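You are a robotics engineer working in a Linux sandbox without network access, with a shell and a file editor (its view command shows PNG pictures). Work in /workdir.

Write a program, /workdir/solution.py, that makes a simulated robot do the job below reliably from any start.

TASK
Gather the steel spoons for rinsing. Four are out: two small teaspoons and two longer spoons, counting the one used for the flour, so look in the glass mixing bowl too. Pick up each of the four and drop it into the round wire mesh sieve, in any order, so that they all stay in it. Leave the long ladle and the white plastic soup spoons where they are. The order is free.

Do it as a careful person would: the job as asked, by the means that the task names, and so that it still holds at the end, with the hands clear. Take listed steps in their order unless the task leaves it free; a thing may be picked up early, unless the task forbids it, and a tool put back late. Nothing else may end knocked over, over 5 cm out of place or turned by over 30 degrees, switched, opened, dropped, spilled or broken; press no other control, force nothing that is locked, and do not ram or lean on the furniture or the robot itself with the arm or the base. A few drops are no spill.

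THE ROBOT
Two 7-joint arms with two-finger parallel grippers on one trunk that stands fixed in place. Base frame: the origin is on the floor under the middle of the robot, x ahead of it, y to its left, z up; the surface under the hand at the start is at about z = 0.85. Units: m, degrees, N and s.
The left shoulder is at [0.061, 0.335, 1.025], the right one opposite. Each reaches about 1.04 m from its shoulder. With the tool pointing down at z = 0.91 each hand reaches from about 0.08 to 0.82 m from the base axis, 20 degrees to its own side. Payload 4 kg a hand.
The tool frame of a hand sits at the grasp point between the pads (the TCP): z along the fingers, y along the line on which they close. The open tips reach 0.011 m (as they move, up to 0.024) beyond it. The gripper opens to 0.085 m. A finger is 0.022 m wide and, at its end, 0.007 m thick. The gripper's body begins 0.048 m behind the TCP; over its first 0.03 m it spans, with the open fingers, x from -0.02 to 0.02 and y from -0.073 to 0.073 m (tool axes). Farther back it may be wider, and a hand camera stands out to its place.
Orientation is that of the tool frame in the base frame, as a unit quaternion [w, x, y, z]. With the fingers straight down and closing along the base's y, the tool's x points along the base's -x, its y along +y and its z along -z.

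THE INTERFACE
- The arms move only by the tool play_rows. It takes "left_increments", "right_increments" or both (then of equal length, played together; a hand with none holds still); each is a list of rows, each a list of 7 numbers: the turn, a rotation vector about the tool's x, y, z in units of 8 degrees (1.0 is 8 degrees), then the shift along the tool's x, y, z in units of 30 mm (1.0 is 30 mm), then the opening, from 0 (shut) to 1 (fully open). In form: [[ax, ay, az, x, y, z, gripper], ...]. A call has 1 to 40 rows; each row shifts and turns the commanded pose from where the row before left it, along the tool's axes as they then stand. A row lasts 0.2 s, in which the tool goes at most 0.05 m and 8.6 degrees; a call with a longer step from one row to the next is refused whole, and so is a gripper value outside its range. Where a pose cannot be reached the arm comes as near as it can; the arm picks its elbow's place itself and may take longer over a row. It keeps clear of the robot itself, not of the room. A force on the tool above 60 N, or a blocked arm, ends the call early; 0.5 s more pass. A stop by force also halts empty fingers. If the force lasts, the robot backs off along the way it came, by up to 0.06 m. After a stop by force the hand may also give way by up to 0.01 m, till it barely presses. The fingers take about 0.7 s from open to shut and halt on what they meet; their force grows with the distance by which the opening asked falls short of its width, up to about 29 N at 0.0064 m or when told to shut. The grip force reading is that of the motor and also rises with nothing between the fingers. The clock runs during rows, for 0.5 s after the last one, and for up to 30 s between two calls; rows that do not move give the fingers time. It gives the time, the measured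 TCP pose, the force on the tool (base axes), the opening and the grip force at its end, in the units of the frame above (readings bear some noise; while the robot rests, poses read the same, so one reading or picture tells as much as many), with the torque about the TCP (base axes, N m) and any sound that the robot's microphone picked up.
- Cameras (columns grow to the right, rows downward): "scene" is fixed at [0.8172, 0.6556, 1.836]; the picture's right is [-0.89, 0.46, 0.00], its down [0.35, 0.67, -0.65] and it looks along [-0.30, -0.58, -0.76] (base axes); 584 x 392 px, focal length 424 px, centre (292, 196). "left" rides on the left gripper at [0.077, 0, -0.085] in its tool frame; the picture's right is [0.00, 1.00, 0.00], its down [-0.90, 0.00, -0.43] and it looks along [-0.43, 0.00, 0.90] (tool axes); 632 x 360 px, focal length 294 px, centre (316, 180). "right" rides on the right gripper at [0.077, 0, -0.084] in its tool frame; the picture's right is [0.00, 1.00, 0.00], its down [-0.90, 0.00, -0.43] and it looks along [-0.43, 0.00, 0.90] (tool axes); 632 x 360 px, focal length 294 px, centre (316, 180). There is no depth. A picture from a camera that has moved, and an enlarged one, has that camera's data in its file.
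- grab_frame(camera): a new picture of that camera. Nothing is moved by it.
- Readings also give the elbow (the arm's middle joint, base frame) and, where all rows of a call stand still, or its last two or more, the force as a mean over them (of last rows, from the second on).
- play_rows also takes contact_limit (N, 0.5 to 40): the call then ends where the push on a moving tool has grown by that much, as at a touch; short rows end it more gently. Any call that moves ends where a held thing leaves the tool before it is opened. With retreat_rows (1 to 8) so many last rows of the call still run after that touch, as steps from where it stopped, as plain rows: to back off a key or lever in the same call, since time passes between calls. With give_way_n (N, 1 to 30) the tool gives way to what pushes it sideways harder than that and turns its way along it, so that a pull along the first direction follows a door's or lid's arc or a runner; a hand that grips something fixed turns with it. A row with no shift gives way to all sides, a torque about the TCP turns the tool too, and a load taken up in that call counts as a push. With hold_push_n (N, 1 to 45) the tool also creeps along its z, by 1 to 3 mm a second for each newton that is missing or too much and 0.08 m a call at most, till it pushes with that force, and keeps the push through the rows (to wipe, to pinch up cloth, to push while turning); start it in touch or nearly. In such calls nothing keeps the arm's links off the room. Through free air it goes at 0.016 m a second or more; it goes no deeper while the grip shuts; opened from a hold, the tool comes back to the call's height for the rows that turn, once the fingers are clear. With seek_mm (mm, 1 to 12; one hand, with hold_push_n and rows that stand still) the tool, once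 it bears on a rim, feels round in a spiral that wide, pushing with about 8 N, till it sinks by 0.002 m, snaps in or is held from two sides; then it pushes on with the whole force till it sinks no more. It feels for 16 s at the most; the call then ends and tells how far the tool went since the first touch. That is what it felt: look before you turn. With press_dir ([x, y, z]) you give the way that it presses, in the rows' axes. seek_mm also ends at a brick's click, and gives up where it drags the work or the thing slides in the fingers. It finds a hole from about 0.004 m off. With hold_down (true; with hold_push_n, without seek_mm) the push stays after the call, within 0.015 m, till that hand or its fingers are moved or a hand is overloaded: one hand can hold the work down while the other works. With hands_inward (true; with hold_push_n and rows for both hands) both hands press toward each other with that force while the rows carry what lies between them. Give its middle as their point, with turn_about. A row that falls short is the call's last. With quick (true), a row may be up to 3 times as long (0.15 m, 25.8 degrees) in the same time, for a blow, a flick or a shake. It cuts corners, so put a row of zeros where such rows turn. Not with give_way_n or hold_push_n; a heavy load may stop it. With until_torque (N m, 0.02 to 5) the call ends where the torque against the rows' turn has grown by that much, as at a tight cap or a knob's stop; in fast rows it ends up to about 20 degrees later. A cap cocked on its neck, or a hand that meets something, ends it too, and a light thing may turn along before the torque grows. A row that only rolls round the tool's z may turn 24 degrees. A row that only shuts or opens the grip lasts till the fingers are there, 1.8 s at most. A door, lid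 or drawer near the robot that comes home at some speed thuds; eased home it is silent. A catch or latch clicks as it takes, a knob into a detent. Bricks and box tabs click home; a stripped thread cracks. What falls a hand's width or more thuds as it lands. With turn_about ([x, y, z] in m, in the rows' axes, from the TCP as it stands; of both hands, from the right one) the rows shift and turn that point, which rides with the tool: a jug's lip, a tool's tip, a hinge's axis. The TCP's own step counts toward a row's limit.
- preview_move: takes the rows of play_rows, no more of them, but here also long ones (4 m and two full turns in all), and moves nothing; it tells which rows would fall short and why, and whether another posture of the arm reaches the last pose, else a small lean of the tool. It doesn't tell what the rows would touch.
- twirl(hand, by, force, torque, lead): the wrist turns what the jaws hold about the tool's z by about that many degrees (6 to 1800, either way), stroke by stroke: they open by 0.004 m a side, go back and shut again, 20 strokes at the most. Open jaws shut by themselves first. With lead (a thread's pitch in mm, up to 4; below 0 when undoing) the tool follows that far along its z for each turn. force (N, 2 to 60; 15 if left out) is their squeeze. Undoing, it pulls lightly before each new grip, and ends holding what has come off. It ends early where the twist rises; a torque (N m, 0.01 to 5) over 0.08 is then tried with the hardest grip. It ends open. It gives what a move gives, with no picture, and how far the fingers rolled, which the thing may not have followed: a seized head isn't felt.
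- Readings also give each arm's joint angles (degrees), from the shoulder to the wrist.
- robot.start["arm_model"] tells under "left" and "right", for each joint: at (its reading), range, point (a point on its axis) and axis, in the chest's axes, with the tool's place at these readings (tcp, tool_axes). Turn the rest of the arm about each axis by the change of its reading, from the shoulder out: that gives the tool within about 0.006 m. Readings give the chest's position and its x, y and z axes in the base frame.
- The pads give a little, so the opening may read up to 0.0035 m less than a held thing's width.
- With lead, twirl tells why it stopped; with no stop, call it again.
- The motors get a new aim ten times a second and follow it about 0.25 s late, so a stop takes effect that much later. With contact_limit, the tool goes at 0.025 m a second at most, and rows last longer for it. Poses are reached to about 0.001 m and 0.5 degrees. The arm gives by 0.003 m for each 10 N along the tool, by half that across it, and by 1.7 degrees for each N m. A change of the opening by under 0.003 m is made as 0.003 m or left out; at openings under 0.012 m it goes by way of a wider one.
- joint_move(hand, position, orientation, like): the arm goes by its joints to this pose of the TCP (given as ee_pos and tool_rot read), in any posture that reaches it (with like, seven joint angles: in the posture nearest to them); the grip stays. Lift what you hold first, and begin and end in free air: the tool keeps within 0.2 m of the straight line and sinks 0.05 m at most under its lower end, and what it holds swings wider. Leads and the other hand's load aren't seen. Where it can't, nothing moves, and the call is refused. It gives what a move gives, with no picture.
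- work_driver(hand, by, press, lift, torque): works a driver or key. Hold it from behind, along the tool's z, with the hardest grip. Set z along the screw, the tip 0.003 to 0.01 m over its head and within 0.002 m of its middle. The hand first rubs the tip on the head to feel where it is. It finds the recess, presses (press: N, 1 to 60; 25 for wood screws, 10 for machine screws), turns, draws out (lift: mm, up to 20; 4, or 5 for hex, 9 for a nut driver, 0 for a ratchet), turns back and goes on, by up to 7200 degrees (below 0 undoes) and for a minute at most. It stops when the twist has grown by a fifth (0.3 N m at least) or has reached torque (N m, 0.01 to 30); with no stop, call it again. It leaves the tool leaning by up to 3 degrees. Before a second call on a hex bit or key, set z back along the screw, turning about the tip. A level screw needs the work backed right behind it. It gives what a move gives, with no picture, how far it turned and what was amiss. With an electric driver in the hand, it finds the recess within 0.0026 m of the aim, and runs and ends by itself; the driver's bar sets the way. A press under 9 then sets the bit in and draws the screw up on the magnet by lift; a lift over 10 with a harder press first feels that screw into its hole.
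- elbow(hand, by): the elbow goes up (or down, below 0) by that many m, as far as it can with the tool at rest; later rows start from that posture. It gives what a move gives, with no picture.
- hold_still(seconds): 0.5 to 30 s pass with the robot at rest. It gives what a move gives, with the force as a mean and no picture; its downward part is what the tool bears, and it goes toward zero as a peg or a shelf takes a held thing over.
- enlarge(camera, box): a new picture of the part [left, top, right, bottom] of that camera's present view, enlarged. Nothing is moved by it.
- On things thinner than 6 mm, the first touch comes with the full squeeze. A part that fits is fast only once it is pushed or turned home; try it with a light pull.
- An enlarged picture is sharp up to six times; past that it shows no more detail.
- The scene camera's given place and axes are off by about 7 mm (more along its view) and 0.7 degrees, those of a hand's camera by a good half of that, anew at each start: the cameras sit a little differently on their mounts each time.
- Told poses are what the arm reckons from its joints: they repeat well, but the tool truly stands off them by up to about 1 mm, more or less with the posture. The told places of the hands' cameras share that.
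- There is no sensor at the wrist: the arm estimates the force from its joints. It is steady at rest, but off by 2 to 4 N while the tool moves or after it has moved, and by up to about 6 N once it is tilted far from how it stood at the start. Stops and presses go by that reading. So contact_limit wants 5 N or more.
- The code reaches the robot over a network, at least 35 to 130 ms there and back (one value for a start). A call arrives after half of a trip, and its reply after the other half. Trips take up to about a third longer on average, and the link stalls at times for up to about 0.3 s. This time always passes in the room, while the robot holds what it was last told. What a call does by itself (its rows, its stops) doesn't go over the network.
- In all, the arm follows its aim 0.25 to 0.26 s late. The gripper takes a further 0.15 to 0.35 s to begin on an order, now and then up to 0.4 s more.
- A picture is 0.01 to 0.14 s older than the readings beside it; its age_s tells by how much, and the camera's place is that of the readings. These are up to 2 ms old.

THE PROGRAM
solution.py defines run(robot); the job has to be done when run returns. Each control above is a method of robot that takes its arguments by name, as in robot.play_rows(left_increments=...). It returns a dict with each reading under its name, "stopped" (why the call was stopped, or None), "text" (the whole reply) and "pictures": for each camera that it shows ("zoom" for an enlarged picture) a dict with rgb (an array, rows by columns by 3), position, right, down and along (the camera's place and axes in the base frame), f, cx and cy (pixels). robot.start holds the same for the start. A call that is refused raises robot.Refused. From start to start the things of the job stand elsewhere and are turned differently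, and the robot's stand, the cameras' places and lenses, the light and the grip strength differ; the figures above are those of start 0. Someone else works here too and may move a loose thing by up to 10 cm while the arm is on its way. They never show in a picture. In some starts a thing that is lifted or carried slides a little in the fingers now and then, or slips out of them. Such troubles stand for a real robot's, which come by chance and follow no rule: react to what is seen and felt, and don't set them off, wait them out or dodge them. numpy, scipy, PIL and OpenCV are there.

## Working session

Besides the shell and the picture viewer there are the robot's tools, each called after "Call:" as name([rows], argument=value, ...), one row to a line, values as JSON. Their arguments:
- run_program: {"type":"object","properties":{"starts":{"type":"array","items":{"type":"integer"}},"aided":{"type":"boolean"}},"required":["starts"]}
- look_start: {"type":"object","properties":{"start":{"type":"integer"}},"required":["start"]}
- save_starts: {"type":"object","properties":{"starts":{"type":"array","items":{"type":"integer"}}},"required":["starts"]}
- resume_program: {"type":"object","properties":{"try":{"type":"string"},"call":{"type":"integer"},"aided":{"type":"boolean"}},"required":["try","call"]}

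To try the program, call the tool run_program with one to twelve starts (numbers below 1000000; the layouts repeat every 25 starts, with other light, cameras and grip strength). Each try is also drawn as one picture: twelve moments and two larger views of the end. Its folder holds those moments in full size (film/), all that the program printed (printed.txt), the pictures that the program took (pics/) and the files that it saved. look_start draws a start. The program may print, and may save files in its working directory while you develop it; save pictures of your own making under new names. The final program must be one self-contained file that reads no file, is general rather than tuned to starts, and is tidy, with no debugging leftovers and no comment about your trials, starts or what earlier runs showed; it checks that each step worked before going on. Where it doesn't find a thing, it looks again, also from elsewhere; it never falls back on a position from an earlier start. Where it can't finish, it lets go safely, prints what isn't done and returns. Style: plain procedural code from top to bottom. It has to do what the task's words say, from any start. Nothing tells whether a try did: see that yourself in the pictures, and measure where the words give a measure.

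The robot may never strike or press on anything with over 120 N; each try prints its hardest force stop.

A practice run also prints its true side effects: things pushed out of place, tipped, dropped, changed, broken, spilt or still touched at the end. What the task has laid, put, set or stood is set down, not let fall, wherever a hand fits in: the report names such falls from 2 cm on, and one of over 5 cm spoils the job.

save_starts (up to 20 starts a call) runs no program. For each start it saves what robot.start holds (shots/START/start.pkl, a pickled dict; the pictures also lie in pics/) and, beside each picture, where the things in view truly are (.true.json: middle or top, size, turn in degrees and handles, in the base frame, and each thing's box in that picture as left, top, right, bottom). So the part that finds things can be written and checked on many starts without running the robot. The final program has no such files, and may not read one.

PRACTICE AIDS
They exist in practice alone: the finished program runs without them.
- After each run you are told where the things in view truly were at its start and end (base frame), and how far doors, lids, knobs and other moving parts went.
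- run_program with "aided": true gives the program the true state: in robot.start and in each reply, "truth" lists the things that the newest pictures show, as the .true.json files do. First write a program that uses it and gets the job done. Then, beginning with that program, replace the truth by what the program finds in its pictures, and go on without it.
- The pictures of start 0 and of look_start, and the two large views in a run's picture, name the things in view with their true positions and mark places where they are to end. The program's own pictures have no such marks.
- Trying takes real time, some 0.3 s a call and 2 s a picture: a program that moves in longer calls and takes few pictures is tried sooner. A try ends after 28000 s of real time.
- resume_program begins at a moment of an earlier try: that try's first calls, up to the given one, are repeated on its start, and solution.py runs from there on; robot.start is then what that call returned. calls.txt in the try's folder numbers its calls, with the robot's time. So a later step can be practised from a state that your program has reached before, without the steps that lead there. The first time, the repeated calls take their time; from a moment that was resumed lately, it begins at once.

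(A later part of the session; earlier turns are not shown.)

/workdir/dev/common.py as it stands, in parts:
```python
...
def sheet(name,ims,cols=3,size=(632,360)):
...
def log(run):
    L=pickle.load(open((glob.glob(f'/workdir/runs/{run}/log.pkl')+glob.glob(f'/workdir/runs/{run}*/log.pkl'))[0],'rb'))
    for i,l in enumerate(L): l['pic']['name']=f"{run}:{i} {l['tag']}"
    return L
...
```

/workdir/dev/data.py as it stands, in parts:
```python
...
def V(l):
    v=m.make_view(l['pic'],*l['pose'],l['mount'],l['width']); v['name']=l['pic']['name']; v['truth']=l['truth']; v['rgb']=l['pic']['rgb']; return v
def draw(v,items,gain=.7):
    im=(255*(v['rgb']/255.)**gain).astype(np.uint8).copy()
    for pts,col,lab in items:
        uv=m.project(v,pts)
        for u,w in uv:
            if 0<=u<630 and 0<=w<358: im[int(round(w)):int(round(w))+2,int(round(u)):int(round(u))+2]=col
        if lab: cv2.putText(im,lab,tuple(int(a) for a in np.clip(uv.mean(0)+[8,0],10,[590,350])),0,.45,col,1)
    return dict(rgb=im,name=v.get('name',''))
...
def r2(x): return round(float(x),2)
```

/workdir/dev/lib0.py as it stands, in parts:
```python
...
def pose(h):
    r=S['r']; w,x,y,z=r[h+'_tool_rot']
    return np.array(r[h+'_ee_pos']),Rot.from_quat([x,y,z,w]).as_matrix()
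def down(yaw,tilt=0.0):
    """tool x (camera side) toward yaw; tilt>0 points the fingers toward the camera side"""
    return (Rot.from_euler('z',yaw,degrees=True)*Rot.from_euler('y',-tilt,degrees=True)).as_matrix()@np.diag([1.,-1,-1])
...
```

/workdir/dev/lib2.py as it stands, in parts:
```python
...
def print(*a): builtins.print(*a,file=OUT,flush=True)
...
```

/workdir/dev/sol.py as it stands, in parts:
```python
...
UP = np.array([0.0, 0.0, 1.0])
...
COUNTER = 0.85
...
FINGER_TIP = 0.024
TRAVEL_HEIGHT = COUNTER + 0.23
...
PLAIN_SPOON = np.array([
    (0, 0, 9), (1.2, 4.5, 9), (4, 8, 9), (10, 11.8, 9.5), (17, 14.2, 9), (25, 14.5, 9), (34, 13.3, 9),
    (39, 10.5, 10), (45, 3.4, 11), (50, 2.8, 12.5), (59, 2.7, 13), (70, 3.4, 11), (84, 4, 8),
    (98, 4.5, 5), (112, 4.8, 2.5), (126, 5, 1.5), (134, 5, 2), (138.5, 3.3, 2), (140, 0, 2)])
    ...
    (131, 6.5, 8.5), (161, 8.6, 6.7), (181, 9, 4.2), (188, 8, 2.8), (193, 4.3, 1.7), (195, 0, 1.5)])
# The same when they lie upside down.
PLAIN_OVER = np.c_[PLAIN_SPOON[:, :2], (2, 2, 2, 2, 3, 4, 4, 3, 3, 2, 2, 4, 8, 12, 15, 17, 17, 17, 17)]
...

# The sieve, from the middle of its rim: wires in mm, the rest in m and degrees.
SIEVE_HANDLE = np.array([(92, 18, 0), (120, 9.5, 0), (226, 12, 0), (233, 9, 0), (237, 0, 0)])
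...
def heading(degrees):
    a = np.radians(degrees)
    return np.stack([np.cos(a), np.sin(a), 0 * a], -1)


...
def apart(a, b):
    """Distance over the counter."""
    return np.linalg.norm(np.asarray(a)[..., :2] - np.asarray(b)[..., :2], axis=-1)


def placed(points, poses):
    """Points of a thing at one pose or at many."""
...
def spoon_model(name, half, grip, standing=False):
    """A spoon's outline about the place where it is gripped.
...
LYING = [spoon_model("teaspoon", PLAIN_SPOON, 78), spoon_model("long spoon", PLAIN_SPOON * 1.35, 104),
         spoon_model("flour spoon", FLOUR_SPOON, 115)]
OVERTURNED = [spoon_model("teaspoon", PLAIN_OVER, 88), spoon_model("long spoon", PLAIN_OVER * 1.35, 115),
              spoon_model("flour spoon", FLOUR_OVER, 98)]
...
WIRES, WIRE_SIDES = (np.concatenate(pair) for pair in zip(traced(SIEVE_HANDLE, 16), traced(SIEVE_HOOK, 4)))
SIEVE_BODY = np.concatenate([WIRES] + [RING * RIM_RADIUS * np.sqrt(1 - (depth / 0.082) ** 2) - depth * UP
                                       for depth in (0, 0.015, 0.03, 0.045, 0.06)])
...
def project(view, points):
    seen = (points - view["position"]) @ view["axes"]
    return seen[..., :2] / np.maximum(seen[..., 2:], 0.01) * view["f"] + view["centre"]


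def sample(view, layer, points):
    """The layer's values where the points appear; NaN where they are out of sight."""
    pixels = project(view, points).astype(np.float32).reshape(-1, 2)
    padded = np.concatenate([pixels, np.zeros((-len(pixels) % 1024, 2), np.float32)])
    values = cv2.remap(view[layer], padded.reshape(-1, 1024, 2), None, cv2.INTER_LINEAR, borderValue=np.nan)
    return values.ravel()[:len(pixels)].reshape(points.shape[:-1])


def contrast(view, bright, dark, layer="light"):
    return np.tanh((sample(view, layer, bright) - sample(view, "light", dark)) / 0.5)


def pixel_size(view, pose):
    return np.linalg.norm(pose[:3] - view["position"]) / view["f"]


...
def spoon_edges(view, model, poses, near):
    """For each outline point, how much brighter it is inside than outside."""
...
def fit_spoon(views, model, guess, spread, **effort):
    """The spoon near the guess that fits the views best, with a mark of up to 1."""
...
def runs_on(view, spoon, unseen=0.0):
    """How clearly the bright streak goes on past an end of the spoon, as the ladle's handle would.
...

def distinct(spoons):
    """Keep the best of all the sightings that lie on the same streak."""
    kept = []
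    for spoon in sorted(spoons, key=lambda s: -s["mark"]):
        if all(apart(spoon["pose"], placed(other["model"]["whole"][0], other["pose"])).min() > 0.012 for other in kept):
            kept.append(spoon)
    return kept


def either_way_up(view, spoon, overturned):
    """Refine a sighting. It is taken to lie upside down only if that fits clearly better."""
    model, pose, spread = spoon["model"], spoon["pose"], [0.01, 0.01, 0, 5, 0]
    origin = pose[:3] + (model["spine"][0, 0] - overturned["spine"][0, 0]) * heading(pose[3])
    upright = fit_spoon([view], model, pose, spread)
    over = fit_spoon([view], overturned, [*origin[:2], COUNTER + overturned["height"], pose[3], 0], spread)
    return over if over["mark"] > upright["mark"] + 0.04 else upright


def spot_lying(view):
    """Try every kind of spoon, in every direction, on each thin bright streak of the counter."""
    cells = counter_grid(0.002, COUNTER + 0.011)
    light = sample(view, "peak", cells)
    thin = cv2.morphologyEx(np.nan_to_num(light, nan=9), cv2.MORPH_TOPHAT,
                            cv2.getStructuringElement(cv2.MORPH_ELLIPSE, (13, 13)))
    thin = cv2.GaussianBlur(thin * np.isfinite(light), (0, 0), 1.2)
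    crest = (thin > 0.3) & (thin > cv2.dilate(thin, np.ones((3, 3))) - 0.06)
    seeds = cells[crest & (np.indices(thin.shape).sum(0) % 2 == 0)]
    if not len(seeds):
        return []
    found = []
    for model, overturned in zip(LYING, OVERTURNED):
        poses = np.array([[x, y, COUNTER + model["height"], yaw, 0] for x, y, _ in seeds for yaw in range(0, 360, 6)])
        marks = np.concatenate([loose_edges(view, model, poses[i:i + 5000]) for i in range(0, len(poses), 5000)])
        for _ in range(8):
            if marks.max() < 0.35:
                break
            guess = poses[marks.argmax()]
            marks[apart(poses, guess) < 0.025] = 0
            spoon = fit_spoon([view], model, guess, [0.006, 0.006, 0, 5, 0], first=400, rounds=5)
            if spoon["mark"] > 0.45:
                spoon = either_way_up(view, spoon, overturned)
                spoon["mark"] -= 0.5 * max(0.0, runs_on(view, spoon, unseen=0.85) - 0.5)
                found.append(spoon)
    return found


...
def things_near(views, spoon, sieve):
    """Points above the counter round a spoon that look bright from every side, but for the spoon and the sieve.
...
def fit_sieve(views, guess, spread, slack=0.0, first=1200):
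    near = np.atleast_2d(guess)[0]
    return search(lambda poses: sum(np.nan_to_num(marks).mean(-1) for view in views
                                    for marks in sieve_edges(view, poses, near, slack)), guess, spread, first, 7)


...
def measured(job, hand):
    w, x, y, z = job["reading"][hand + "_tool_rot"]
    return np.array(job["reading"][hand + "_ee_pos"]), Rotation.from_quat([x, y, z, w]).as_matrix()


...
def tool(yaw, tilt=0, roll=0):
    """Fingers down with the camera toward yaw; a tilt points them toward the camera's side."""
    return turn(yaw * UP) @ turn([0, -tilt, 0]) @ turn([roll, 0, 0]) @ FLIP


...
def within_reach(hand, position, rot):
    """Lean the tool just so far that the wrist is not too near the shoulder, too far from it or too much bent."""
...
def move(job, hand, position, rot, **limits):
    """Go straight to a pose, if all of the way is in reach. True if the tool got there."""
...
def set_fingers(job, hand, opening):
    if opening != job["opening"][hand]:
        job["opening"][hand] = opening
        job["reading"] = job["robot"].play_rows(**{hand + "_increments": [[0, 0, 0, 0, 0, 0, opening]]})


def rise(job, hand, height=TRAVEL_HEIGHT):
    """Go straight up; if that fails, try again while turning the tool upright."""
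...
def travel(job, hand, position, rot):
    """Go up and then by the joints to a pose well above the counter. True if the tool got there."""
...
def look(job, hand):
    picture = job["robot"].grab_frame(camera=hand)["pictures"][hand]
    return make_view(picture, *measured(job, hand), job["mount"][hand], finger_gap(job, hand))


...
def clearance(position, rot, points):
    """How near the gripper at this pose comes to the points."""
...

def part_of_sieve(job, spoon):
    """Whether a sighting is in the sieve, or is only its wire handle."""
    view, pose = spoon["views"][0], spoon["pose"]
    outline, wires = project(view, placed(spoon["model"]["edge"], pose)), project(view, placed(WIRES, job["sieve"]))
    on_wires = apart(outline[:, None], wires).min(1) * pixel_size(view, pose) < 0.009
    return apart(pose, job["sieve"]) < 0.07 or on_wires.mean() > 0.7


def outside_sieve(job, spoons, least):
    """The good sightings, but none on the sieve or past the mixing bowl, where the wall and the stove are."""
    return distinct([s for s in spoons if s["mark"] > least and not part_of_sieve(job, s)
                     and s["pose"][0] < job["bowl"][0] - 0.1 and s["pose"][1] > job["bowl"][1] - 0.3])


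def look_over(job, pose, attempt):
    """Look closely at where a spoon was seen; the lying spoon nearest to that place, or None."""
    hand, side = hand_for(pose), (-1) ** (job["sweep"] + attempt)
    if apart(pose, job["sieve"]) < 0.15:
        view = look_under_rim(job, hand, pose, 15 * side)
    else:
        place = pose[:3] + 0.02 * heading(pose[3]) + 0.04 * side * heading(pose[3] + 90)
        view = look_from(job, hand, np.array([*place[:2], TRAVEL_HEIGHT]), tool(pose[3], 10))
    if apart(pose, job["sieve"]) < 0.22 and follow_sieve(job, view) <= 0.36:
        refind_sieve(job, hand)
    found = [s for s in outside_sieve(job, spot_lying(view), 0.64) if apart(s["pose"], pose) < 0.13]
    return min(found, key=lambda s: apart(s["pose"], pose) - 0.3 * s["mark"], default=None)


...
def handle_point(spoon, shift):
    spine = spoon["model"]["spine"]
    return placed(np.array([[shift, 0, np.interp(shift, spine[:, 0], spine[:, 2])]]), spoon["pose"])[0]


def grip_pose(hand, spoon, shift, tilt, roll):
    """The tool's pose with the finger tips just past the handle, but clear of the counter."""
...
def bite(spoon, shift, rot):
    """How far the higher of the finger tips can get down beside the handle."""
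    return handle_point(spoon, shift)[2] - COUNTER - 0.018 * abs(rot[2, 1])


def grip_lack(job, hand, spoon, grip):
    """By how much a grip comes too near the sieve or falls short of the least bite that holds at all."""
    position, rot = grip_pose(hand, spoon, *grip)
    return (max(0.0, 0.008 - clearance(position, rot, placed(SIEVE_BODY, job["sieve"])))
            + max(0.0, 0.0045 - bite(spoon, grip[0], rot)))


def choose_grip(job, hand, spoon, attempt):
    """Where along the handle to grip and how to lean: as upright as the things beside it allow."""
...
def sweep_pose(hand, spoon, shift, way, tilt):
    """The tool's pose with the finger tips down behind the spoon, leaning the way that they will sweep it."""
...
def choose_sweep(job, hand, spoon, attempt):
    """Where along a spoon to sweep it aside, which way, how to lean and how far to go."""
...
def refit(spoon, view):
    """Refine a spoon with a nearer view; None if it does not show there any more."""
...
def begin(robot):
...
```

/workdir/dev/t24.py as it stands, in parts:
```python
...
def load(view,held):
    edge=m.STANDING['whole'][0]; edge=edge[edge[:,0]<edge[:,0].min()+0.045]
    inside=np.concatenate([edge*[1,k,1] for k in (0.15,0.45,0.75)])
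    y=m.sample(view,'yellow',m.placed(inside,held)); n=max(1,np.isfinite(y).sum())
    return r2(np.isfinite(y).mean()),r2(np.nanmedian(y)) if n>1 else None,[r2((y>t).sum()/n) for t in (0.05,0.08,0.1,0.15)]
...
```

```bash
cd /workdir/dev; cat > t65.py <<'EOF'
from data import *
from sol import *
R=pickle.load(open('/workdir/out/t64.pkl','rb'))
import itertools
out=[]
for run,G in itertools.groupby(R,key=lambda r:r['run']):
    L=log(run)
    for r in G:
        v=V(L[r['i']]); M=(LYING+OVERTURNED)[r['k']]; pose=r['pose']
        outline,wires=project(v,placed(M['edge'],pose)),project(v,placed(WIRES,r['S']))
        r['wires']=(apart(outline[:,None],wires).min(1)*pixel_size(v,pose)<.009).mean()
        b=M['parts'][0]; rim=M['edge'][b]; mid=rim.mean(0)
        inner=np.concatenate([mid+k*(rim-mid) for k in (.15,.35,.55)])
        outer=sample(v,'light',placed(rim+.004*M['out'][b],pose))
        r['solid']=np.nanmean(np.tanh((sample(v,'light',placed(inner,pose))-np.nanmedian(outer))/.5))
        e=spoon_edges(v,M,pose,pose); r['parts']=[r2(e[p].mean()) for p in M['parts']]
        u,w=project(v,pose[:3]); u=int(np.clip(u-100,0,432)); w=int(np.clip(w-100,0,160))
        r['im']=draw(v,[(placed(M['whole'][0][::4],pose),(255,0,0),'')])['rgb'][w:w+200,u:u+200].copy()
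pickle.dump(R,open('/workdir/out/t65.pkl','wb'))
EOF
python3 t65.py 2>&1 | grep -v Warn | tail -3; cat > t66.py <<'EOF'
from data import *
R=pickle.load(open('/workdir/out/t65.pkl','rb'))
f=lambda r:f"{r['run'][1:3]}_{r['run'][9:]}:{r['i']}{r['tag'][0]} k{r['k']} m{r['mark']:.2f} s{r['solid']:.2f} w{r['wires']:.2f} {r['parts']} {np.round(r['pose'][:2],2).tolist()}"
T=[r for r in R if r['ok']]; F=[r for r in R if not r['ok']]
print(len(T),len(F)); print('true solid pct',np.nanpercentile([r['solid'] for r in T],[0,1,3,10,50]).round(2))
print('true, lowest look_over'); [print(' ',f(r),r['t']['tilt']) for r in sorted([r for r in T if r['tag']=='look_over'],key=lambda r:r['mark'])[:12]]
print('true on wires'); [print(' ',f(r)) for r in T if r['wires']>.6]
print('false'); [print(' ',f(r)) for r in sorted(F,key=lambda r:-r['mark'])[:28]]
EOF
python3 t66.py
```

```text
311 161
true solid pct [-0.36  0.39  0.78  0.9   0.99]
true, lowest look_over
  27_191:22l k1 m0.51 s0.99 w0.00 [0.77, 0.87, 0.0] [0.32, 0.42] 0
  25_158:15l k0 m0.51 s0.87 w0.00 [0.44, 0.52, 0.81] [0.43, -0.03] 176
  28_165:130l k3 m0.52 s-0.36 w0.84 [0.45, 0.45, 0.9] [0.42, -0.1] 13
  23_105:18l k1 m0.52 s1.00 w0.00 [0.95, 0.78, 0.0] [0.24, 0.41] 0
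  25_103:21l k1 m0.54 s1.00 w0.00 [0.98, 0.8, 0.0] [0.34, 0.5] 0
  27_170:18l k1 m0.55 s1.00 w0.00 [0.97, 0.83, 0.0] [0.35, 0.43] 0
  28_165:113l k0 m0.56 s0.79 w0.68 [0.77, 0.76, 0.99] [0.42, -0.07] 13
  25_158:137l k0 m0.57 s0.94 w0.00 [0.46, 0.96, 0.99] [0.46, -0.03] 176
  28_162:35l k1 m0.57 s1.00 w0.00 [0.88, 0.87, 0.0] [0.38, 0.12] 17
  28_202:116l k0 m0.58 s0.78 w0.00 [0.35, 0.93, 0.78] [0.33, 0.18] 176
  28_165:16l k0 m0.59 s0.86 w0.00 [0.58, 0.57, 0.73] [0.23, 0.21] 0
  28_202:132l k0 m0.59 s0.73 w0.00 [0.31, 0.94, 0.92] [0.33, 0.18] 176
true on wires
  28_165:87l k0 m0.63 s0.92 w0.66 [0.85, 0.85, 1.0] [0.42, -0.07]
  28_165:92s k0 m0.77 s0.79 w0.64 [0.73, 0.73, 0.98] [0.42, -0.07]
  28_165:100l k0 m0.83 s0.77 w0.81 [0.74, 0.9, 1.0] [0.42, -0.07]
  28_165:104s k0 m0.76 s0.43 w0.79 [0.72, 0.74, 0.98] [0.42, -0.07]
  28_165:108s k0 m0.67 s0.95 w0.64 [0.78, 0.93, 1.0] [0.42, -0.07]
  28_165:113l k0 m0.56 s0.79 w0.68 [0.77, 0.76, 0.99] [0.42, -0.07]
  28_165:129l k0 m0.82 s0.67 w0.84 [0.74, 0.87, 0.99] [0.42, -0.07]
  28_165:130l k0 m0.90 s0.95 w0.74 [0.83, 0.98, 1.0] [0.42, -0.07]
  28_165:130l k3 m0.52 s-0.36 w0.84 [0.45, 0.45, 0.9] [0.42, -0.1]
false
  25_158:64l k0 m0.69 s-0.52 w0.71 [0.76, 0.66, 0.86] [0.34, -0.17]
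  25_104:21l k0 m0.68 s0.92 w0.00 [0.53, 0.83, 0.96] [0.17, 0.35]
  26_158:28l k0 m0.67 s-0.20 w0.74 [0.82, 0.64, 0.78] [0.31, -0.16]
  19_75:28s k0 m0.67 s-0.43 w0.00 [0.66, 0.91, 0.39] [0.56, -0.07]
  26_158:20l k0 m0.66 s-0.16 w0.75 [0.7, 0.69, 0.68] [0.31, -0.16]
  28_165:108s k5 m0.66 s0.57 w0.00 [0.55, 0.75, 0.99] [0.38, -0.23]
  26_158:24l k0 m0.66 s-0.02 w0.85 [0.76, 0.65, 0.74] [0.31, -0.16]
  27_174:0s k3 m0.66 s0.84 w0.00 [0.61, 0.61, 0.93] [0.78, -0.4]
  25_158:128s k1 m0.65 s0.20 w0.65 [0.6, 0.59, 0.97] [0.33, -0.11]
  26_158:92s k0 m0.65 s0.06 w0.55 [0.66, 0.66, 0.83] [0.3, -0.2]
  25_158:60l k0 m0.65 s-0.26 w0.80 [0.73, 0.62, 0.77] [0.34, -0.16]
  23_105:26l k0 m0.63 s0.94 w0.00 [0.5, 0.77, 0.92] [0.17, 0.35]
  23_121:52s k3 m0.62 s0.90 w0.00 [0.5, 0.68, 0.99] [0.55, -0.17]
  28_165:96s k0 m0.62 s-0.60 w0.57 [0.66, 0.6, 1.0] [0.44, -0.11]
  25_104:18l k0 m0.62 s0.89 w0.00 [0.52, 0.73, 0.79] [0.17, 0.33]
  23_102:0s k3 m0.61 s0.74 w0.00 [0.58, 0.6, 0.75] [0.77, -0.33]
  28_202:108s k1 m0.60 s0.21 w0.61 [0.56, 0.56, 0.89] [0.42, -0.1]
  18_80:32s k0 m0.60 s0.91 w0.00 [0.39, 0.92, 0.92] [0.18, -0.38]
  20_83:120s k0 m0.58 s0.54 w0.00 [0.53, 0.56, 0.81] [0.34, -0.07]
  28_165:65l k0 m0.58 s0.56 w0.00 [0.52, 0.52, 0.98] [0.55, -0.11]
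  25_158:31l k0 m0.58 s0.79 w0.00 [0.45, 0.78, 0.64] [0.18, 0.36]
  17_75:36s k1 m0.58 s0.58 w0.00 [0.41, 0.8, 0.85] [0.45, -0.15]
  23_119:0s k0 m0.58 s0.82 w0.00 [0.51, 0.51, 0.93] [0.78, -0.28]
  26_158:60s k0 m0.57 s0.58 w0.00 [0.33, 0.93, 0.86] [0.51, -0.18]
  25_158:100l k3 m0.57 s0.52 w0.00 [0.38, 0.75, 0.99] [0.5, -0.22]
  17_75:76s k0 m0.57 s0.94 w0.00 [0.54, 0.74, 0.44] [0.48, -0.13]
  28_183:30l k0 m0.57 s0.92 w0.00 [0.46, 0.69, 0.83] [0.17, 0.33]
  20_83:92s k1 m0.57 s0.36 w0.53 [0.51, 0.51, 0.88] [0.32, -0.11]
```

```bash
cd /workdir/dev; cat > t67.py <<'EOF'
from data import *
R=pickle.load(open('/workdir/out/t65.pkl','rb'))
T=sorted([r for r in R if r['ok'] and r['t']['tilt']>140],key=lambda r:r['mark']); F=sorted([r for r in R if not r['ok'] and r['solid']>.4],key=lambda r:-r['mark'])
print(len(T),[(r['k'],r2(r['mark'])) for r in T])
sheet('a',[dict(rgb=r['im'],name=f"{'T' if r['ok'] else 'F'} {r['run'][9:]}:{r['i']}{r['tag'][0]} k{r['k']} {r['mark']:.2f}") for r in T[:18]+F[:12]],cols=6,size=(200,200))
EOF
python3 t67.py
```

```text
36 [(1, 0.5), (0, 0.51), (0, 0.56), (0, 0.57), (0, 0.58), (0, 0.59), (0, 0.6), (4, 0.62), (0, 0.62), (3, 0.62), (0, 0.65), (0, 0.65), (0, 0.66), (0, 0.66), (3, 0.66), (0, 0.67), (4, 0.67), (0, 0.68), (0, 0.68), (3, 0.68), (3, 0.68), (3, 0.69), (3, 0.71), (3, 0.71), (3, 0.75), (3, 0.75), (3, 0.77), (3, 0.78), (4, 0.79), (3, 0.8), (3, 0.8), (4, 0.81), (3, 0.81), (3, 0.84), (3, 0.85), (4, 0.88)]
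```

View /workdir/out/a.png

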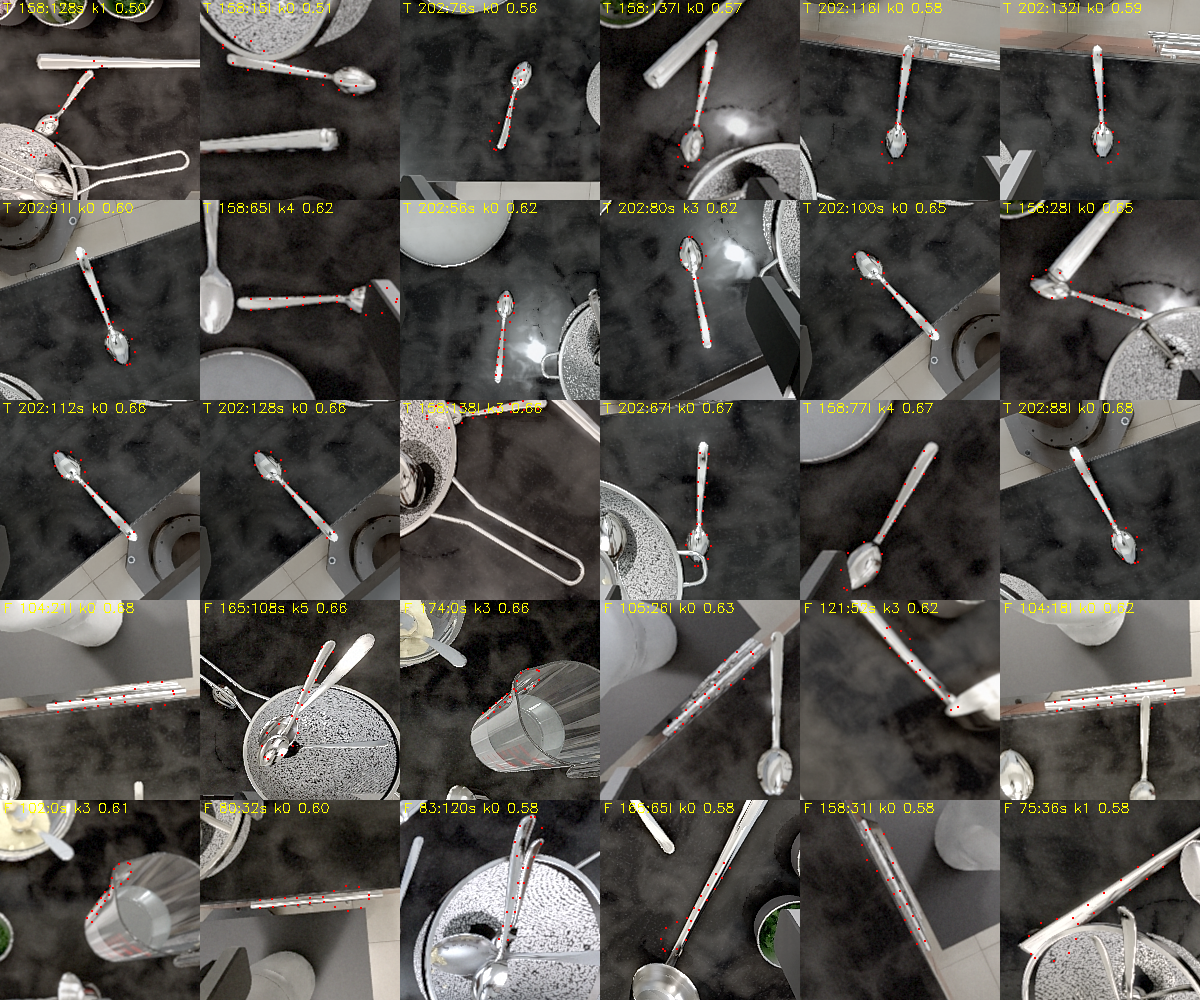

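```bash
cd /workdir/dev; cat > t68.py <<'EOF'
import os; os.environ['OMP_NUM_THREADS']='1'; os.environ['OPENBLAS_NUM_THREADS']='1'
from data import *
from sol import *
from multiprocessing import Pool
import itertools
cv2.setNumThreads(1)
R=pickle.load(open('/workdir/out/t65.pkl','rb'))
O=[r for r in R if r['ok'] and r['t']['tilt']>140 and r['mark']>.55 and r['t']['name']!='steel tablespoon']
U=[r for r in R if r['ok'] and r['t']['tilt']<25 and r['mark']>.7 and r['t']['name']!='steel tablespoon'][::8]
for run,G in itertools.groupby(sorted(O+U,key=lambda r:r['run']),key=lambda r:r['run']):
    L=log(run)
    for r in G: r['v']=V(L[r['i']])
print(len(O),len(U))
def over(f,s,h):
    P=PLAIN_OVER.copy(); b=P[:,0]<40
    P[b,1]*=f; P[b,0]=s+P[b,0]*(39-s)/39; P[b,2]=np.maximum(P[b,2],h); return P
def mk(r,P,k):
    j=r['t']['name']=='spoon'; M=spoon_model('x',P*(1.35 if j else 1),(k*1.33 if j else k))
    t=r['t']; c=np.array(t['centre']); yaw=t['yaw']+180; L=.189 if j else .14
    o=c+((k*1.33 if j else k)/1000-L/2)*heading(yaw)
    return fit_spoon([r['v']],M,[o[0],o[1],COUNTER+M['height'],yaw,0],[.008,.008,0,5,0],first=500,rounds=6)['mark']
def ev(p):
    P=over(*p); return p,np.array([mk(r,P,88) for r in O]),np.array([mk(r,P,88) for r in U])
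uo=np.array([mk(r,PLAIN_SPOON,78) for r in O]); uu=np.array([mk(r,PLAIN_SPOON,78) for r in U])
print('upright model on over',uo.mean().round(2),'on upright',uu.mean().round(2))
for p,o,u in Pool(2).map(ev,[(1,0,2)]+list(itertools.product((.7,.78,.86),(1,3),(4,6)))):
    print(p,'over: mean %.2f min %.2f'%(o.mean(),o.min()),'gain pct',np.percentile(o-uo,[5,20,50]).round(2),'| upright loss pct',np.percentile(u-uu,[50,90,100]).round(2))
EOF
time python3 t68.py
```

```text
34 29
upright model on over 0.63 on upright 0.94
(1, 0, 2) over: mean 0.72 min 0.53 gain pct [-0.    0.02  0.08] | upright loss pct [-0.1  -0.01 -0.  ]
(0.7, 1, 4) over: mean 0.88 min 0.60 gain pct [0.1  0.2  0.26] | upright loss pct [-0.23 -0.14 -0.04]
(0.7, 1, 6) over: mean 0.87 min 0.59 gain pct [0.09 0.18 0.25] | upright loss pct [-0.21 -0.13 -0.04]
(0.7, 3, 4) over: mean 0.89 min 0.62 gain pct [0.12 0.2  0.26] | upright loss pct [-0.22 -0.15 -0.05]
(0.7, 3, 6) over: mean 0.89 min 0.60 gain pct [0.11 0.2  0.26] | upright loss pct [-0.21 -0.14 -0.06]
(0.78, 1, 4) over: mean 0.90 min 0.62 gain pct [0.11 0.22 0.28] | upright loss pct [-0.18 -0.13 -0.  ]
(0.78, 1, 6) over: mean 0.88 min 0.59 gain pct [0.09 0.21 0.26] | upright loss pct [-0.17 -0.13 -0.01]
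(0.78, 3, 4) over: mean 0.91 min 0.63 gain pct [0.13 0.23 0.29] | upright loss pct [-0.19 -0.15 -0.02]
(0.78, 3, 6) over: mean 0.91 min 0.61 gain pct [0.11 0.23 0.29] | upright loss pct [-0.18 -0.14 -0.02]
(0.86, 1, 4) over: mean 0.87 min 0.64 gain pct [0.11 0.19 0.25] | upright loss pct [-0.15 -0.08  0.01]
(0.86, 1, 6) over: mean 0.85 min 0.63 gain pct [0.07 0.14 0.22] | upright loss pct [-0.15 -0.09 -0.  ]
(0.86, 3, 4) over: mean 0.90 min 0.64 gain pct [0.12 0.24 0.28] | upright loss pct [-0.18 -0.1   0.01]
(0.86, 3, 6) over: mean 0.89 min 0.63 gain pct [0.11 0.22 0.27] | upright loss pct [-0.16 -0.11 -0.01]
real	0m11.225s
user	0m17.281s
sys	0m0.840s
```

```bash
cd /workdir/dev; python3 - <<'EOF'
s=open('sol.py').read()
old=s[s.index('# The same when they lie upside down.'):s.index('# The sieve, from the middle')]
new='''# The same when they lie upside down, where only the middle of the bowl's back shines.
PLAIN_OVER = np.array([
    (3, 0, 4), (4, 3.6, 4), (6.7, 6.4, 4), (12, 9.4, 4), (19, 11.4, 4), (26, 11.6, 4), (34.4, 10.6, 4),
    (39, 8.4, 4), (45, 3.4, 3), (50, 2.8, 2), (59, 2.7, 2), (70, 3.4, 4), (84, 4, 8),
    (98, 4.5, 12), (112, 4.8, 15), (126, 5, 17), (134, 5, 17), (138.5, 3.3, 17), (140, 0, 17)])
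FLOUR_OVER = np.array([
    (3, 0, 4), (4.5, 4.8, 4), (9.5, 10.5, 5), (17, 15.5, 7), (27, 19, 9), (37, 20, 11),
    (47, 18.4, 13), (56, 14, 15), (63, 8.3, 16), (69.5, 5, 16), (76, 3.5, 15), (90, 3.4, 11), (107, 4.3, 7),
    (131, 6.5, 3), (161, 8.6, 2), (181, 9, 2), (188, 8, 2), (193, 4.3, 3), (195, 0, 3)])

'''
s=s.replace(old,new)
old=s[s.index('def distinct(spoons)'):s.index('def distinct(spoons)')+len('def distinct(spoons)')]
s=s.replace('def distinct(spoons)','''def solidity(view, spoon):
    """How bright the inside of the spoon's bowl is. Between the wires of the sieve's handle it would be dark."""
    model, pose = spoon["model"], spoon["pose"]
    rim, out = (model[key][model["parts"][0]] for key in ("edge", "out"))
    inside = np.concatenate([rim.mean(0) + share * (rim - rim.mean(0)) for share in (0.15, 0.35, 0.55)])
    around = sample(view, "light", placed(rim + 0.004 * out, pose))
    return np.nanmean(np.tanh((sample(view, "light", placed(inside, pose)) - np.nanmedian(around)) / 0.5))


def distinct(spoons)''')
old='''            if spoon["mark"] > 0.45:
                spoon = either_way_up(view, spoon, overturned)
                spoon["mark"] -= 0.5 * max(0.0, runs_on(view, spoon, unseen=0.85) - 0.5)
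'''
new='''            if spoon["mark"] > 0.42:
                spoon = either_way_up(view, spoon, overturned)
                spoon["mark"] -= 0.5 * max(0.0, runs_on(view, spoon, unseen=0.85) - 0.5)
                spoon["mark"] -= 0.6 * max(0.0, 0.6 - solidity(view, spoon))
'''
assert old in s; s=s.replace(old,new)
old=s[s.index('def part_of_sieve'):s.index('def look_over')]
new='''def outside_sieve(job, spoons, least):
    """The good sightings, but none in the sieve or past the mixing bowl, where the wall and the stove are."""
    return distinct([s for s in spoons if s["mark"] > least and apart(s["pose"], job["sieve"]) > 0.07
                     and s["pose"][0] < job["bowl"][0] - 0.1 and s["pose"][1] > job["bowl"][1] - 0.3])


'''
s=s.replace(old,new)
open('sol.py','w').write(s)
EOF
cp /workdir/out/t65.pkl /workdir/out/t65_old.pkl; time python3 t64.py 015 016 017 018 019 020 021 022 023 025 026 027 028 2>&1 | tail -5
```

```text
/workdir/dev/sol.py:281: RuntimeWarning: Mean of empty slice
  return np.nanmean(np.tanh((sample(view, "light", placed(inside, pose)) - np.nanmedian(around)) / 0.5))
453
real	7m34.377s
user	14m1.905s
sys	0m16.616s
```

```bash
cd /workdir/dev; python3 t65.py 2>&1 | grep -v Warn | tail -3; python3 t66.py; python3 - <<'EOF'
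import pickle,numpy as np
R=pickle.load(open('/workdir/out/t65.pkl','rb'))
print('over:',[(r['k'],round(float(r['mark']),2)) for r in sorted([r for r in R if r['ok'] and r['t']['tilt']>140],key=lambda r:r['mark'])])
print('upright taken as over:',[(r['run'][9:],r['i'],r['k'],round(float(r['mark']),2),r['t']['tilt'],r['t']['name'][:3]) for r in R if r['ok'] and r['t']['tilt']<140 and r['k']>2])
EOF
```

```text
310 143
true solid pct [0.43 0.77 0.84 0.91 0.99]
true, lowest look_over
  27_191:22l k1 m0.51 s0.99 w0.00 [0.77, 0.87, 0.0] [0.32, 0.42] 0
  25_158:15l k0 m0.51 s0.87 w0.00 [0.44, 0.52, 0.81] [0.43, -0.03] 176
  28_165:65l k3 m0.52 s0.91 w0.69 [0.65, 0.71, 0.94] [0.37, -0.04] 13
  23_105:18l k1 m0.52 s1.00 w0.00 [0.95, 0.78, 0.0] [0.24, 0.41] 0
  25_103:21l k1 m0.54 s1.00 w0.00 [0.98, 0.8, 0.0] [0.34, 0.5] 0
  27_170:18l k1 m0.55 s1.00 w0.00 [0.97, 0.83, 0.0] [0.35, 0.43] 0
  28_165:113l k0 m0.56 s0.79 w0.68 [0.77, 0.76, 0.99] [0.42, -0.07] 13
  28_162:35l k1 m0.57 s1.00 w0.00 [0.88, 0.87, 0.0] [0.38, 0.12] 17
  28_165:16l k0 m0.59 s0.86 w0.00 [0.58, 0.57, 0.73] [0.23, 0.21] 0
  28_198:18l k1 m0.61 s1.00 w0.00 [0.99, 0.91, 0.0] [0.38, 0.49] 0
  28_165:22l k0 m0.62 s0.90 w0.00 [0.77, 0.77, 1.0] [0.28, 0.11] 13
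  28_165:87l k0 m0.63 s0.92 w0.66 [0.85, 0.85, 1.0] [0.42, -0.07] 13
true on wires
  28_165:65l k3 m0.52 s0.91 w0.69 [0.65, 0.71, 0.94] [0.37, -0.04]
  28_165:87l k0 m0.63 s0.92 w0.66 [0.85, 0.85, 1.0] [0.42, -0.07]
  28_165:92s k0 m0.77 s0.79 w0.64 [0.73, 0.73, 0.98] [0.42, -0.07]
  28_165:100l k0 m0.83 s0.77 w0.81 [0.74, 0.9, 1.0] [0.42, -0.07]
  28_165:104s k0 m0.65 s0.43 w0.79 [0.72, 0.74, 0.98] [0.42, -0.07]
  28_165:108s k0 m0.67 s0.95 w0.64 [0.78, 0.93, 1.0] [0.42, -0.07]
  28_165:113l k0 m0.56 s0.79 w0.68 [0.77, 0.76, 0.99] [0.42, -0.07]
  28_165:129l k0 m0.82 s0.67 w0.84 [0.74, 0.87, 0.99] [0.42, -0.07]
  28_165:130l k0 m0.90 s0.95 w0.74 [0.83, 0.98, 1.0] [0.42, -0.07]
false
  17_75:76s k3 m0.72 s1.00 w0.00 [0.75, 0.8, 0.5] [0.48, -0.14]
  25_104:21l k0 m0.68 s0.92 w0.00 [0.53, 0.83, 0.96] [0.17, 0.35]
  17_75:38l k3 m0.66 s0.89 w0.00 [0.54, 0.81, 0.78] [0.48, -0.18]
  26_158:60s k3 m0.66 s1.00 w0.00 [0.49, 0.84, 0.86] [0.51, -0.18]
  23_105:26l k0 m0.63 s0.94 w0.00 [0.5, 0.77, 0.92] [0.17, 0.35]
  17_75:36s k3 m0.63 s0.99 w0.00 [0.64, 0.81, 0.86] [0.48, -0.18]
  21_75:28s k3 m0.63 s0.99 w0.00 [0.59, 0.59, 0.87] [0.55, -0.05]
  25_158:31l k3 m0.62 s0.94 w0.00 [0.61, 0.75, 0.76] [0.18, 0.32]
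  25_104:18l k0 m0.62 s0.89 w0.00 [0.52, 0.73, 0.79] [0.17, 0.33]
  27_174:0s k0 m0.61 s0.69 w0.00 [0.56, 0.55, 0.93] [0.79, -0.41]
  28_183:30l k3 m0.61 s0.74 w0.00 [0.56, 0.76, 0.52] [0.17, 0.35]
  23_114:4s k3 m0.61 s1.00 w0.00 [0.77, 0.77, 0.86] [0.55, -0.16]
  27_177:16s k4 m0.60 s0.82 w0.00 [0.57, 0.7, 0.57] [0.6, -0.14]
  26_158:76s k3 m0.60 s0.95 w0.00 [0.61, 0.61, 0.82] [0.21, -0.03]
  23_102:0s k3 m0.60 s0.63 w0.00 [0.57, 0.61, 0.72] [0.77, -0.33]
  26_158:104s k3 m0.60 s1.00 w0.00 [0.5, 0.86, 0.87] [0.51, -0.16]
  18_80:32s k0 m0.60 s0.91 w0.00 [0.39, 0.92, 0.92] [0.18, -0.38]
  25_139:4s k3 m0.59 s1.00 w0.00 [0.79, 0.79, 0.81] [0.55, -0.16]
  28_183:68s k3 m0.59 s0.95 w0.00 [0.82, 0.92, 0.75] [0.5, -0.14]
  25_139:48s k3 m0.59 s0.99 w0.00 [0.75, 0.95, 0.96] [0.55, -0.19]
  19_75:4s k3 m0.59 s1.00 w0.00 [0.82, 0.85, 0.89] [0.55, -0.16]
  26_158:80s k3 m0.59 s0.98 w0.00 [0.82, 0.91, 0.77] [0.51, -0.13]
  21_75:4s k3 m0.59 s1.00 w0.00 [0.82, 0.86, 0.85] [0.55, -0.16]
  28_169:0s k4 m0.59 s0.94 w0.00 [0.47, 0.8, 0.6] [0.6, -0.11]
  28_165:0s k4 m0.59 s0.96 w0.00 [0.41, 0.85, 0.7] [0.55, -0.12]
  27_174:4s k3 m0.59 s1.00 w0.00 [0.82, 0.82, 0.94] [0.6, -0.18]
  27_170:4s k3 m0.58 s1.00 w0.00 [0.82, 0.83, 0.92] [0.55, -0.14]
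  25_106:4s k3 m0.58 s1.00 w0.00 [0.82, 0.82, 0.87] [0.6, -0.15]
over: [(0, 0.51), (4, 0.58), (4, 0.63), (3, 0.75), (4, 0.78), (4, 0.79), (3, 0.79), (3, 0.81), (3, 0.85), (3, 0.9), (4, 0.92), (3, 0.92), (3, 0.93), (3, 0.93), (3, 0.93), (3, 0.93), (3, 0.93), (3, 0.94), (3, 0.95), (3, 0.95), (3, 0.96), (3, 0.96), (4, 0.96), (3, 0.96), (3, 0.97), (3, 0.97), (3, 0.97), (3, 0.97), (3, 0.97), (3, 0.98), (3, 0.99), (3, 0.99), (3, 0.99), (3, 1.0)]
upright taken as over: [('165', 44, 3, 0.53, 10, 'tea'), ('165', 65, 3, 0.52, 13, 'tea')]
```

```bash
cd /workdir/dev; python3 - <<'EOF'
s=open('sol.py').read()
old='''    inside = np.concatenate([rim.mean(0) + share * (rim - rim.mean(0)) for share in (0.15, 0.35, 0.55)])
    around = sample(view, "light", placed(rim + 0.004 * out, pose))
    return np.nanmean(np.tanh((sample(view, "light", placed(inside, pose)) - np.nanmedian(around)) / 0.5))
'''
new='''    inside = np.array([rim.mean(0) + share * (rim - rim.mean(0)) for share in (0.15, 0.35, 0.55)])
    return np.nan_to_num(contrast(view, placed(inside, pose), placed(rim + 0.004 * out, pose)), nan=0.6).mean()
'''
assert old in s; s=s.replace(old,new)
old='''    return over if over["mark"] > upright["mark"] + 0.04 else upright
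'''
new='''    return max(upright, dict(over, mark=over["mark"] - 0.1), key=lambda fit: fit["mark"])
'''
assert old in s; s=s.replace(old,new)
open('sol.py','w').write(s)
EOF
cat > t69.py <<'EOF'
from data import *
from sol import *
import itertools
R=[r for r in pickle.load(open('/workdir/out/t65_old.pkl','rb')) if r['wires']>.4 or (r['ok'] and r['solid']<.9)]
for run,G in itertools.groupby(R,key=lambda r:r['run']):
    L=log(run)
    for r in G: r['s2']=solidity(V(L[r['i']]),dict(model=(LYING+OVERTURNED)[r['k']],pose=r['pose']))
print('true',sorted([(r2(r['s2']),r2(r['mark'])) for r in R if r['ok']])[:14])
print('false on wires',sorted([(r2(r['s2']),r2(r['mark'])) for r in R if not r['ok']],reverse=True)[:20])
EOF
python3 t69.py; grep -n "def either_way_up" -A 9 sol.py
```

```text
true [(-0.4, 0.52), (0.03, 0.56), (0.27, 0.76), (0.38, 0.5), (0.4, 0.51), (0.45, 0.74), (0.47, 0.59), (0.51, 0.72), (0.51, 0.74), (0.53, 0.68), (0.54, 0.72), (0.55, 0.77), (0.55, 0.83), (0.56, 0.82)]
false on wires [(0.72, 0.51), (0.61, 0.5), (0.55, 0.52), (0.41, 0.57), (0.41, 0.54), (0.31, 0.52), (0.29, 0.52), (0.28, 0.54), (0.26, 0.5), (0.25, 0.53), (0.25, 0.53), (0.23, 0.53), (0.22, 0.6), (0.22, 0.51), (0.21, 0.54), (0.2, 0.65), (0.13, 0.55), (0.13, 0.5), (0.12, 0.51), (0.11, 0.54)]
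292:def either_way_up(view, spoon, overturned):
293-    """Refine a sighting. It is taken to lie upside down only if that fits clearly better."""
294-    model, pose, spread = spoon["model"], spoon["pose"], [0.01, 0.01, 0, 5, 0]
295-    origin = pose[:3] + (model["spine"][0, 0] - overturned["spine"][0, 0]) * heading(pose[3])
296-    upright = fit_spoon([view], model, pose, spread)
297-    over = fit_spoon([view], overturned, [*origin[:2], COUNTER + overturned["height"], pose[3], 0], spread)
298-    return max(upright, dict(over, mark=over["mark"] - 0.1), key=lambda fit: fit["mark"])
299-
300-
301-def spot_lying(view):
```

```bash
cd /workdir/dev; sed -i 's/nan=0.6).mean()/nan=0.5).mean()/; s/0.6 \* max(0.0, 0.6 - solidity/0.6 * max(0.0, 0.5 - solidity/' sol.py; cat > t70.py <<'EOF'
from data import *
from sol import *
import itertools
L=log('028_start165')
def case(i,S,views):
    v=V(L[i]); job=dict(sieve=S,bowl=np.array([.85,-.13,.87]))
    S=fit_sieve([v],S,[.008,.008,0,3,0]); job['sieve']=S
    s=[s for s in outside_sieve(job,spot_lying(v),.6)][0]; print(i,np.round(s['pose'],3),r2(s['mark']))
    s['low'],s['high']=things_near([V(L[k]) for k in views]+[v],s,S)
    G=sorted(itertools.product((0,-.01,-.02,-.03,-.05,.01,.02,.03,.04,.05),range(-25,26,5),range(-30,31,5)),key=lambda g:grip_lack(job,'left',s,g))
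    for g in G[:3]:
        p,rot=grip_pose('left',s,*g); print('  grip',g,round(grip_lack(job,'left',s,g),4),round(clearance(p,rot,placed(SIEVE_BODY,S)),4),round(bite(s,g[0],rot),4))
    g=choose_grip(job,'left',s,0); p,rot=grip_pose('left',s,*g); print('  chosen',g,round(grip_lack(job,'left',s,g),4),round(clearance(p,rot,placed(SIEVE_BODY,S)),4))
    sw=choose_sweep(job,'left',s,0); p,rot=sweep_pose('left',s,*sw[:3]); print('  sweep',np.round(sw,3),[round(clearance(p+k*sw[3]*heading(sw[1]),rot,placed(SIEVE_BODY,S)),4) for k in np.linspace(0,1,8)])
case(85,np.array([0.3219,-0.2175,0.9355,70.7,-18.3]),range(75,85))
case(100,np.array([0.3200,-0.2125,0.9348,50.2,-19.1]),range(90,100))
EOF
python3 t70.py; grep -n "grab_frame" /workdir/runs/028_start165/calls.txt | sed -n '75,77p;85,88p'; cat resume.py
```

```text
85 [ 3.6200e-01 -4.5000e-02  8.5900e-01  6.4844e+01  0.0000e+00] 0.79
  grip (-0.05, 20, -30) 0.0091 0.0029 0.0005
  grip (-0.05, 15, -30) 0.0091 0.003 0.0003
  grip (-0.05, 10, -30) 0.0092 0.0031 0.0001
  chosen (0.01, 0, 0) 0.0153 -0.0073
  sweep [ 1.7000e-02 -2.5156e+01  0.0000e+00  7.0000e-02] [np.float64(0.0087), np.float64(-0.0013), np.float64(-0.01), np.float64(-0.0067), np.float64(-0.007), np.float64(-0.0091), np.float64(-0.0001), np.float64(0.0089)]
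100 [ 0.422 -0.073  0.859 51.789  0.   ] 0.83
  grip (0.05, -25, -20) 0.0087 0.0078 -0.004
  grip (0.05, -25, -15) 0.0095 0.0056 -0.0026
  grip (0.05, -25, -25) 0.0098 0.0101 -0.0053
  chosen (0.01, -10, 0) 0.0152 -0.0072
  sweep [  0.042 -13.211  15.      0.07 ] [np.float64(0.0001), np.float64(-0.005), np.float64(-0.0092), np.float64(-0.0052), np.float64(-0.0072), np.float64(-0.0047), np.float64(0.0026), np.float64(0.0123)]
268:268 445.1 s grab_frame
270:270 449.0 s grab_frame
272:272 451.6 s grab_frame
291:291 493.9 s grab_frame
294:294 527.1 s grab_frame
301:301 552.3 s grab_frame
312:312 578.2 s grab_frame

# ======== practice harness: begin from a resumed moment
_begin=begin
def begin(robot):
    class R:
        pass
    job=dict(robot=robot,reading=robot.start,aim={},opening={h:0.3 for h in SIDE})
    for h in SIDE:
        job['aim'][h]=measured(job,h); rise(job,h); set_fingers(job,h,1.0)
    st=dict(job['reading']); st['pictures']={h:robot.grab_frame(camera=h)['pictures'][h] for h in SIDE}
    r=R(); r.start=st; j=_begin(r); j['robot']=robot; j['dropped']=3
    return j
```

```bash
cd /workdir/dev; sed -n '288,304p' ../runs/028_start165/calls.txt; cat > exp_drag.py <<'EOF'

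def run(robot):
    job=begin(robot); job['sieve']=np.array([0.3244,-0.2182,0.9355,72.2,-18.3]); job['bowl']=np.array([.85,-.13,.87])
    pose=np.array([0.3625,-0.0441,0.8593,65.0,0.0]); hand='left'
    def tr():
        r=robot.grab_frame(camera='scene'); print([(t['name'][:3],t['centre'],t['yaw'],t['tilt']) for t in r['truth'] if t['name'] in('teaspoon','sieve')])
    tr()
    for shift,side,way,tilt,push in ((-0.056,0.006,155,15,6),(-0.01,0,65,0,6),(0.04,0,-25,0,6),(-0.01,0,155,35,6)):
        spoon=look_over(job,pose,0); pose=spoon['pose']; print(pose)
        point=handle_point(spoon,shift)+side*heading(pose[3]+90)
        rot=within_reach(hand,point,tool(way+180,tilt))
        def at(point): return point-rot@[-0.011*(tilt>0),0,FINGER_TIP]
        travel(job,hand,np.array([*at(point)[:2],TRAVEL_HEIGHT]),rot); set_fingers(job,hand,0.0)
        move(job,hand,at(point)-0.05*rot[:,2],rot)
        s=refit(spoon,look(job,hand)); spoon=s or spoon
        point=handle_point(spoon,shift)+side*heading(pose[3]+90)
        move(job,hand,at(point)+0.01*UP,rot)
        move(job,hand,at(point)-0.008*UP,rot,contact_limit=push)
        print('down',np.round(measured(job,hand)[0]-at(point),4),job['reading']['stopped'],job['reading'][hand+'_contact_force']); tr()
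        move(job,hand,job['aim'][hand][0]+0.04*heading(way),rot,hold_push_n=push)
        print('drag',np.round(measured(job,hand)[0]-at(point),4),job['reading']['stopped'],job['reading'][hand+'_contact_force']); tr()
        rise(job,hand); tr()
EOF
cd ..; cat dev/sol.py dev/resume.py dev/exp_drag.py > solution.py; python -m py_compile solution.py
```

```text
288 487.6 s joint_move
289 487.7 s grab_frame
290 493.8 s joint_move
291 493.9 s grab_frame
292 519.7 s joint_move
293 527.0 s joint_move
294 527.1 s grab_frame
295 548.0 s joint_move
296 549.6 s play_rows
297 549.8 s preview_move
298 551.0 s play_rows
299 551.1 s preview_move
300 552.1 s play_rows
301 552.3 s grab_frame
302 552.6 s preview_move
303 555.2 s play_rows
304 555.4 s preview_move
```

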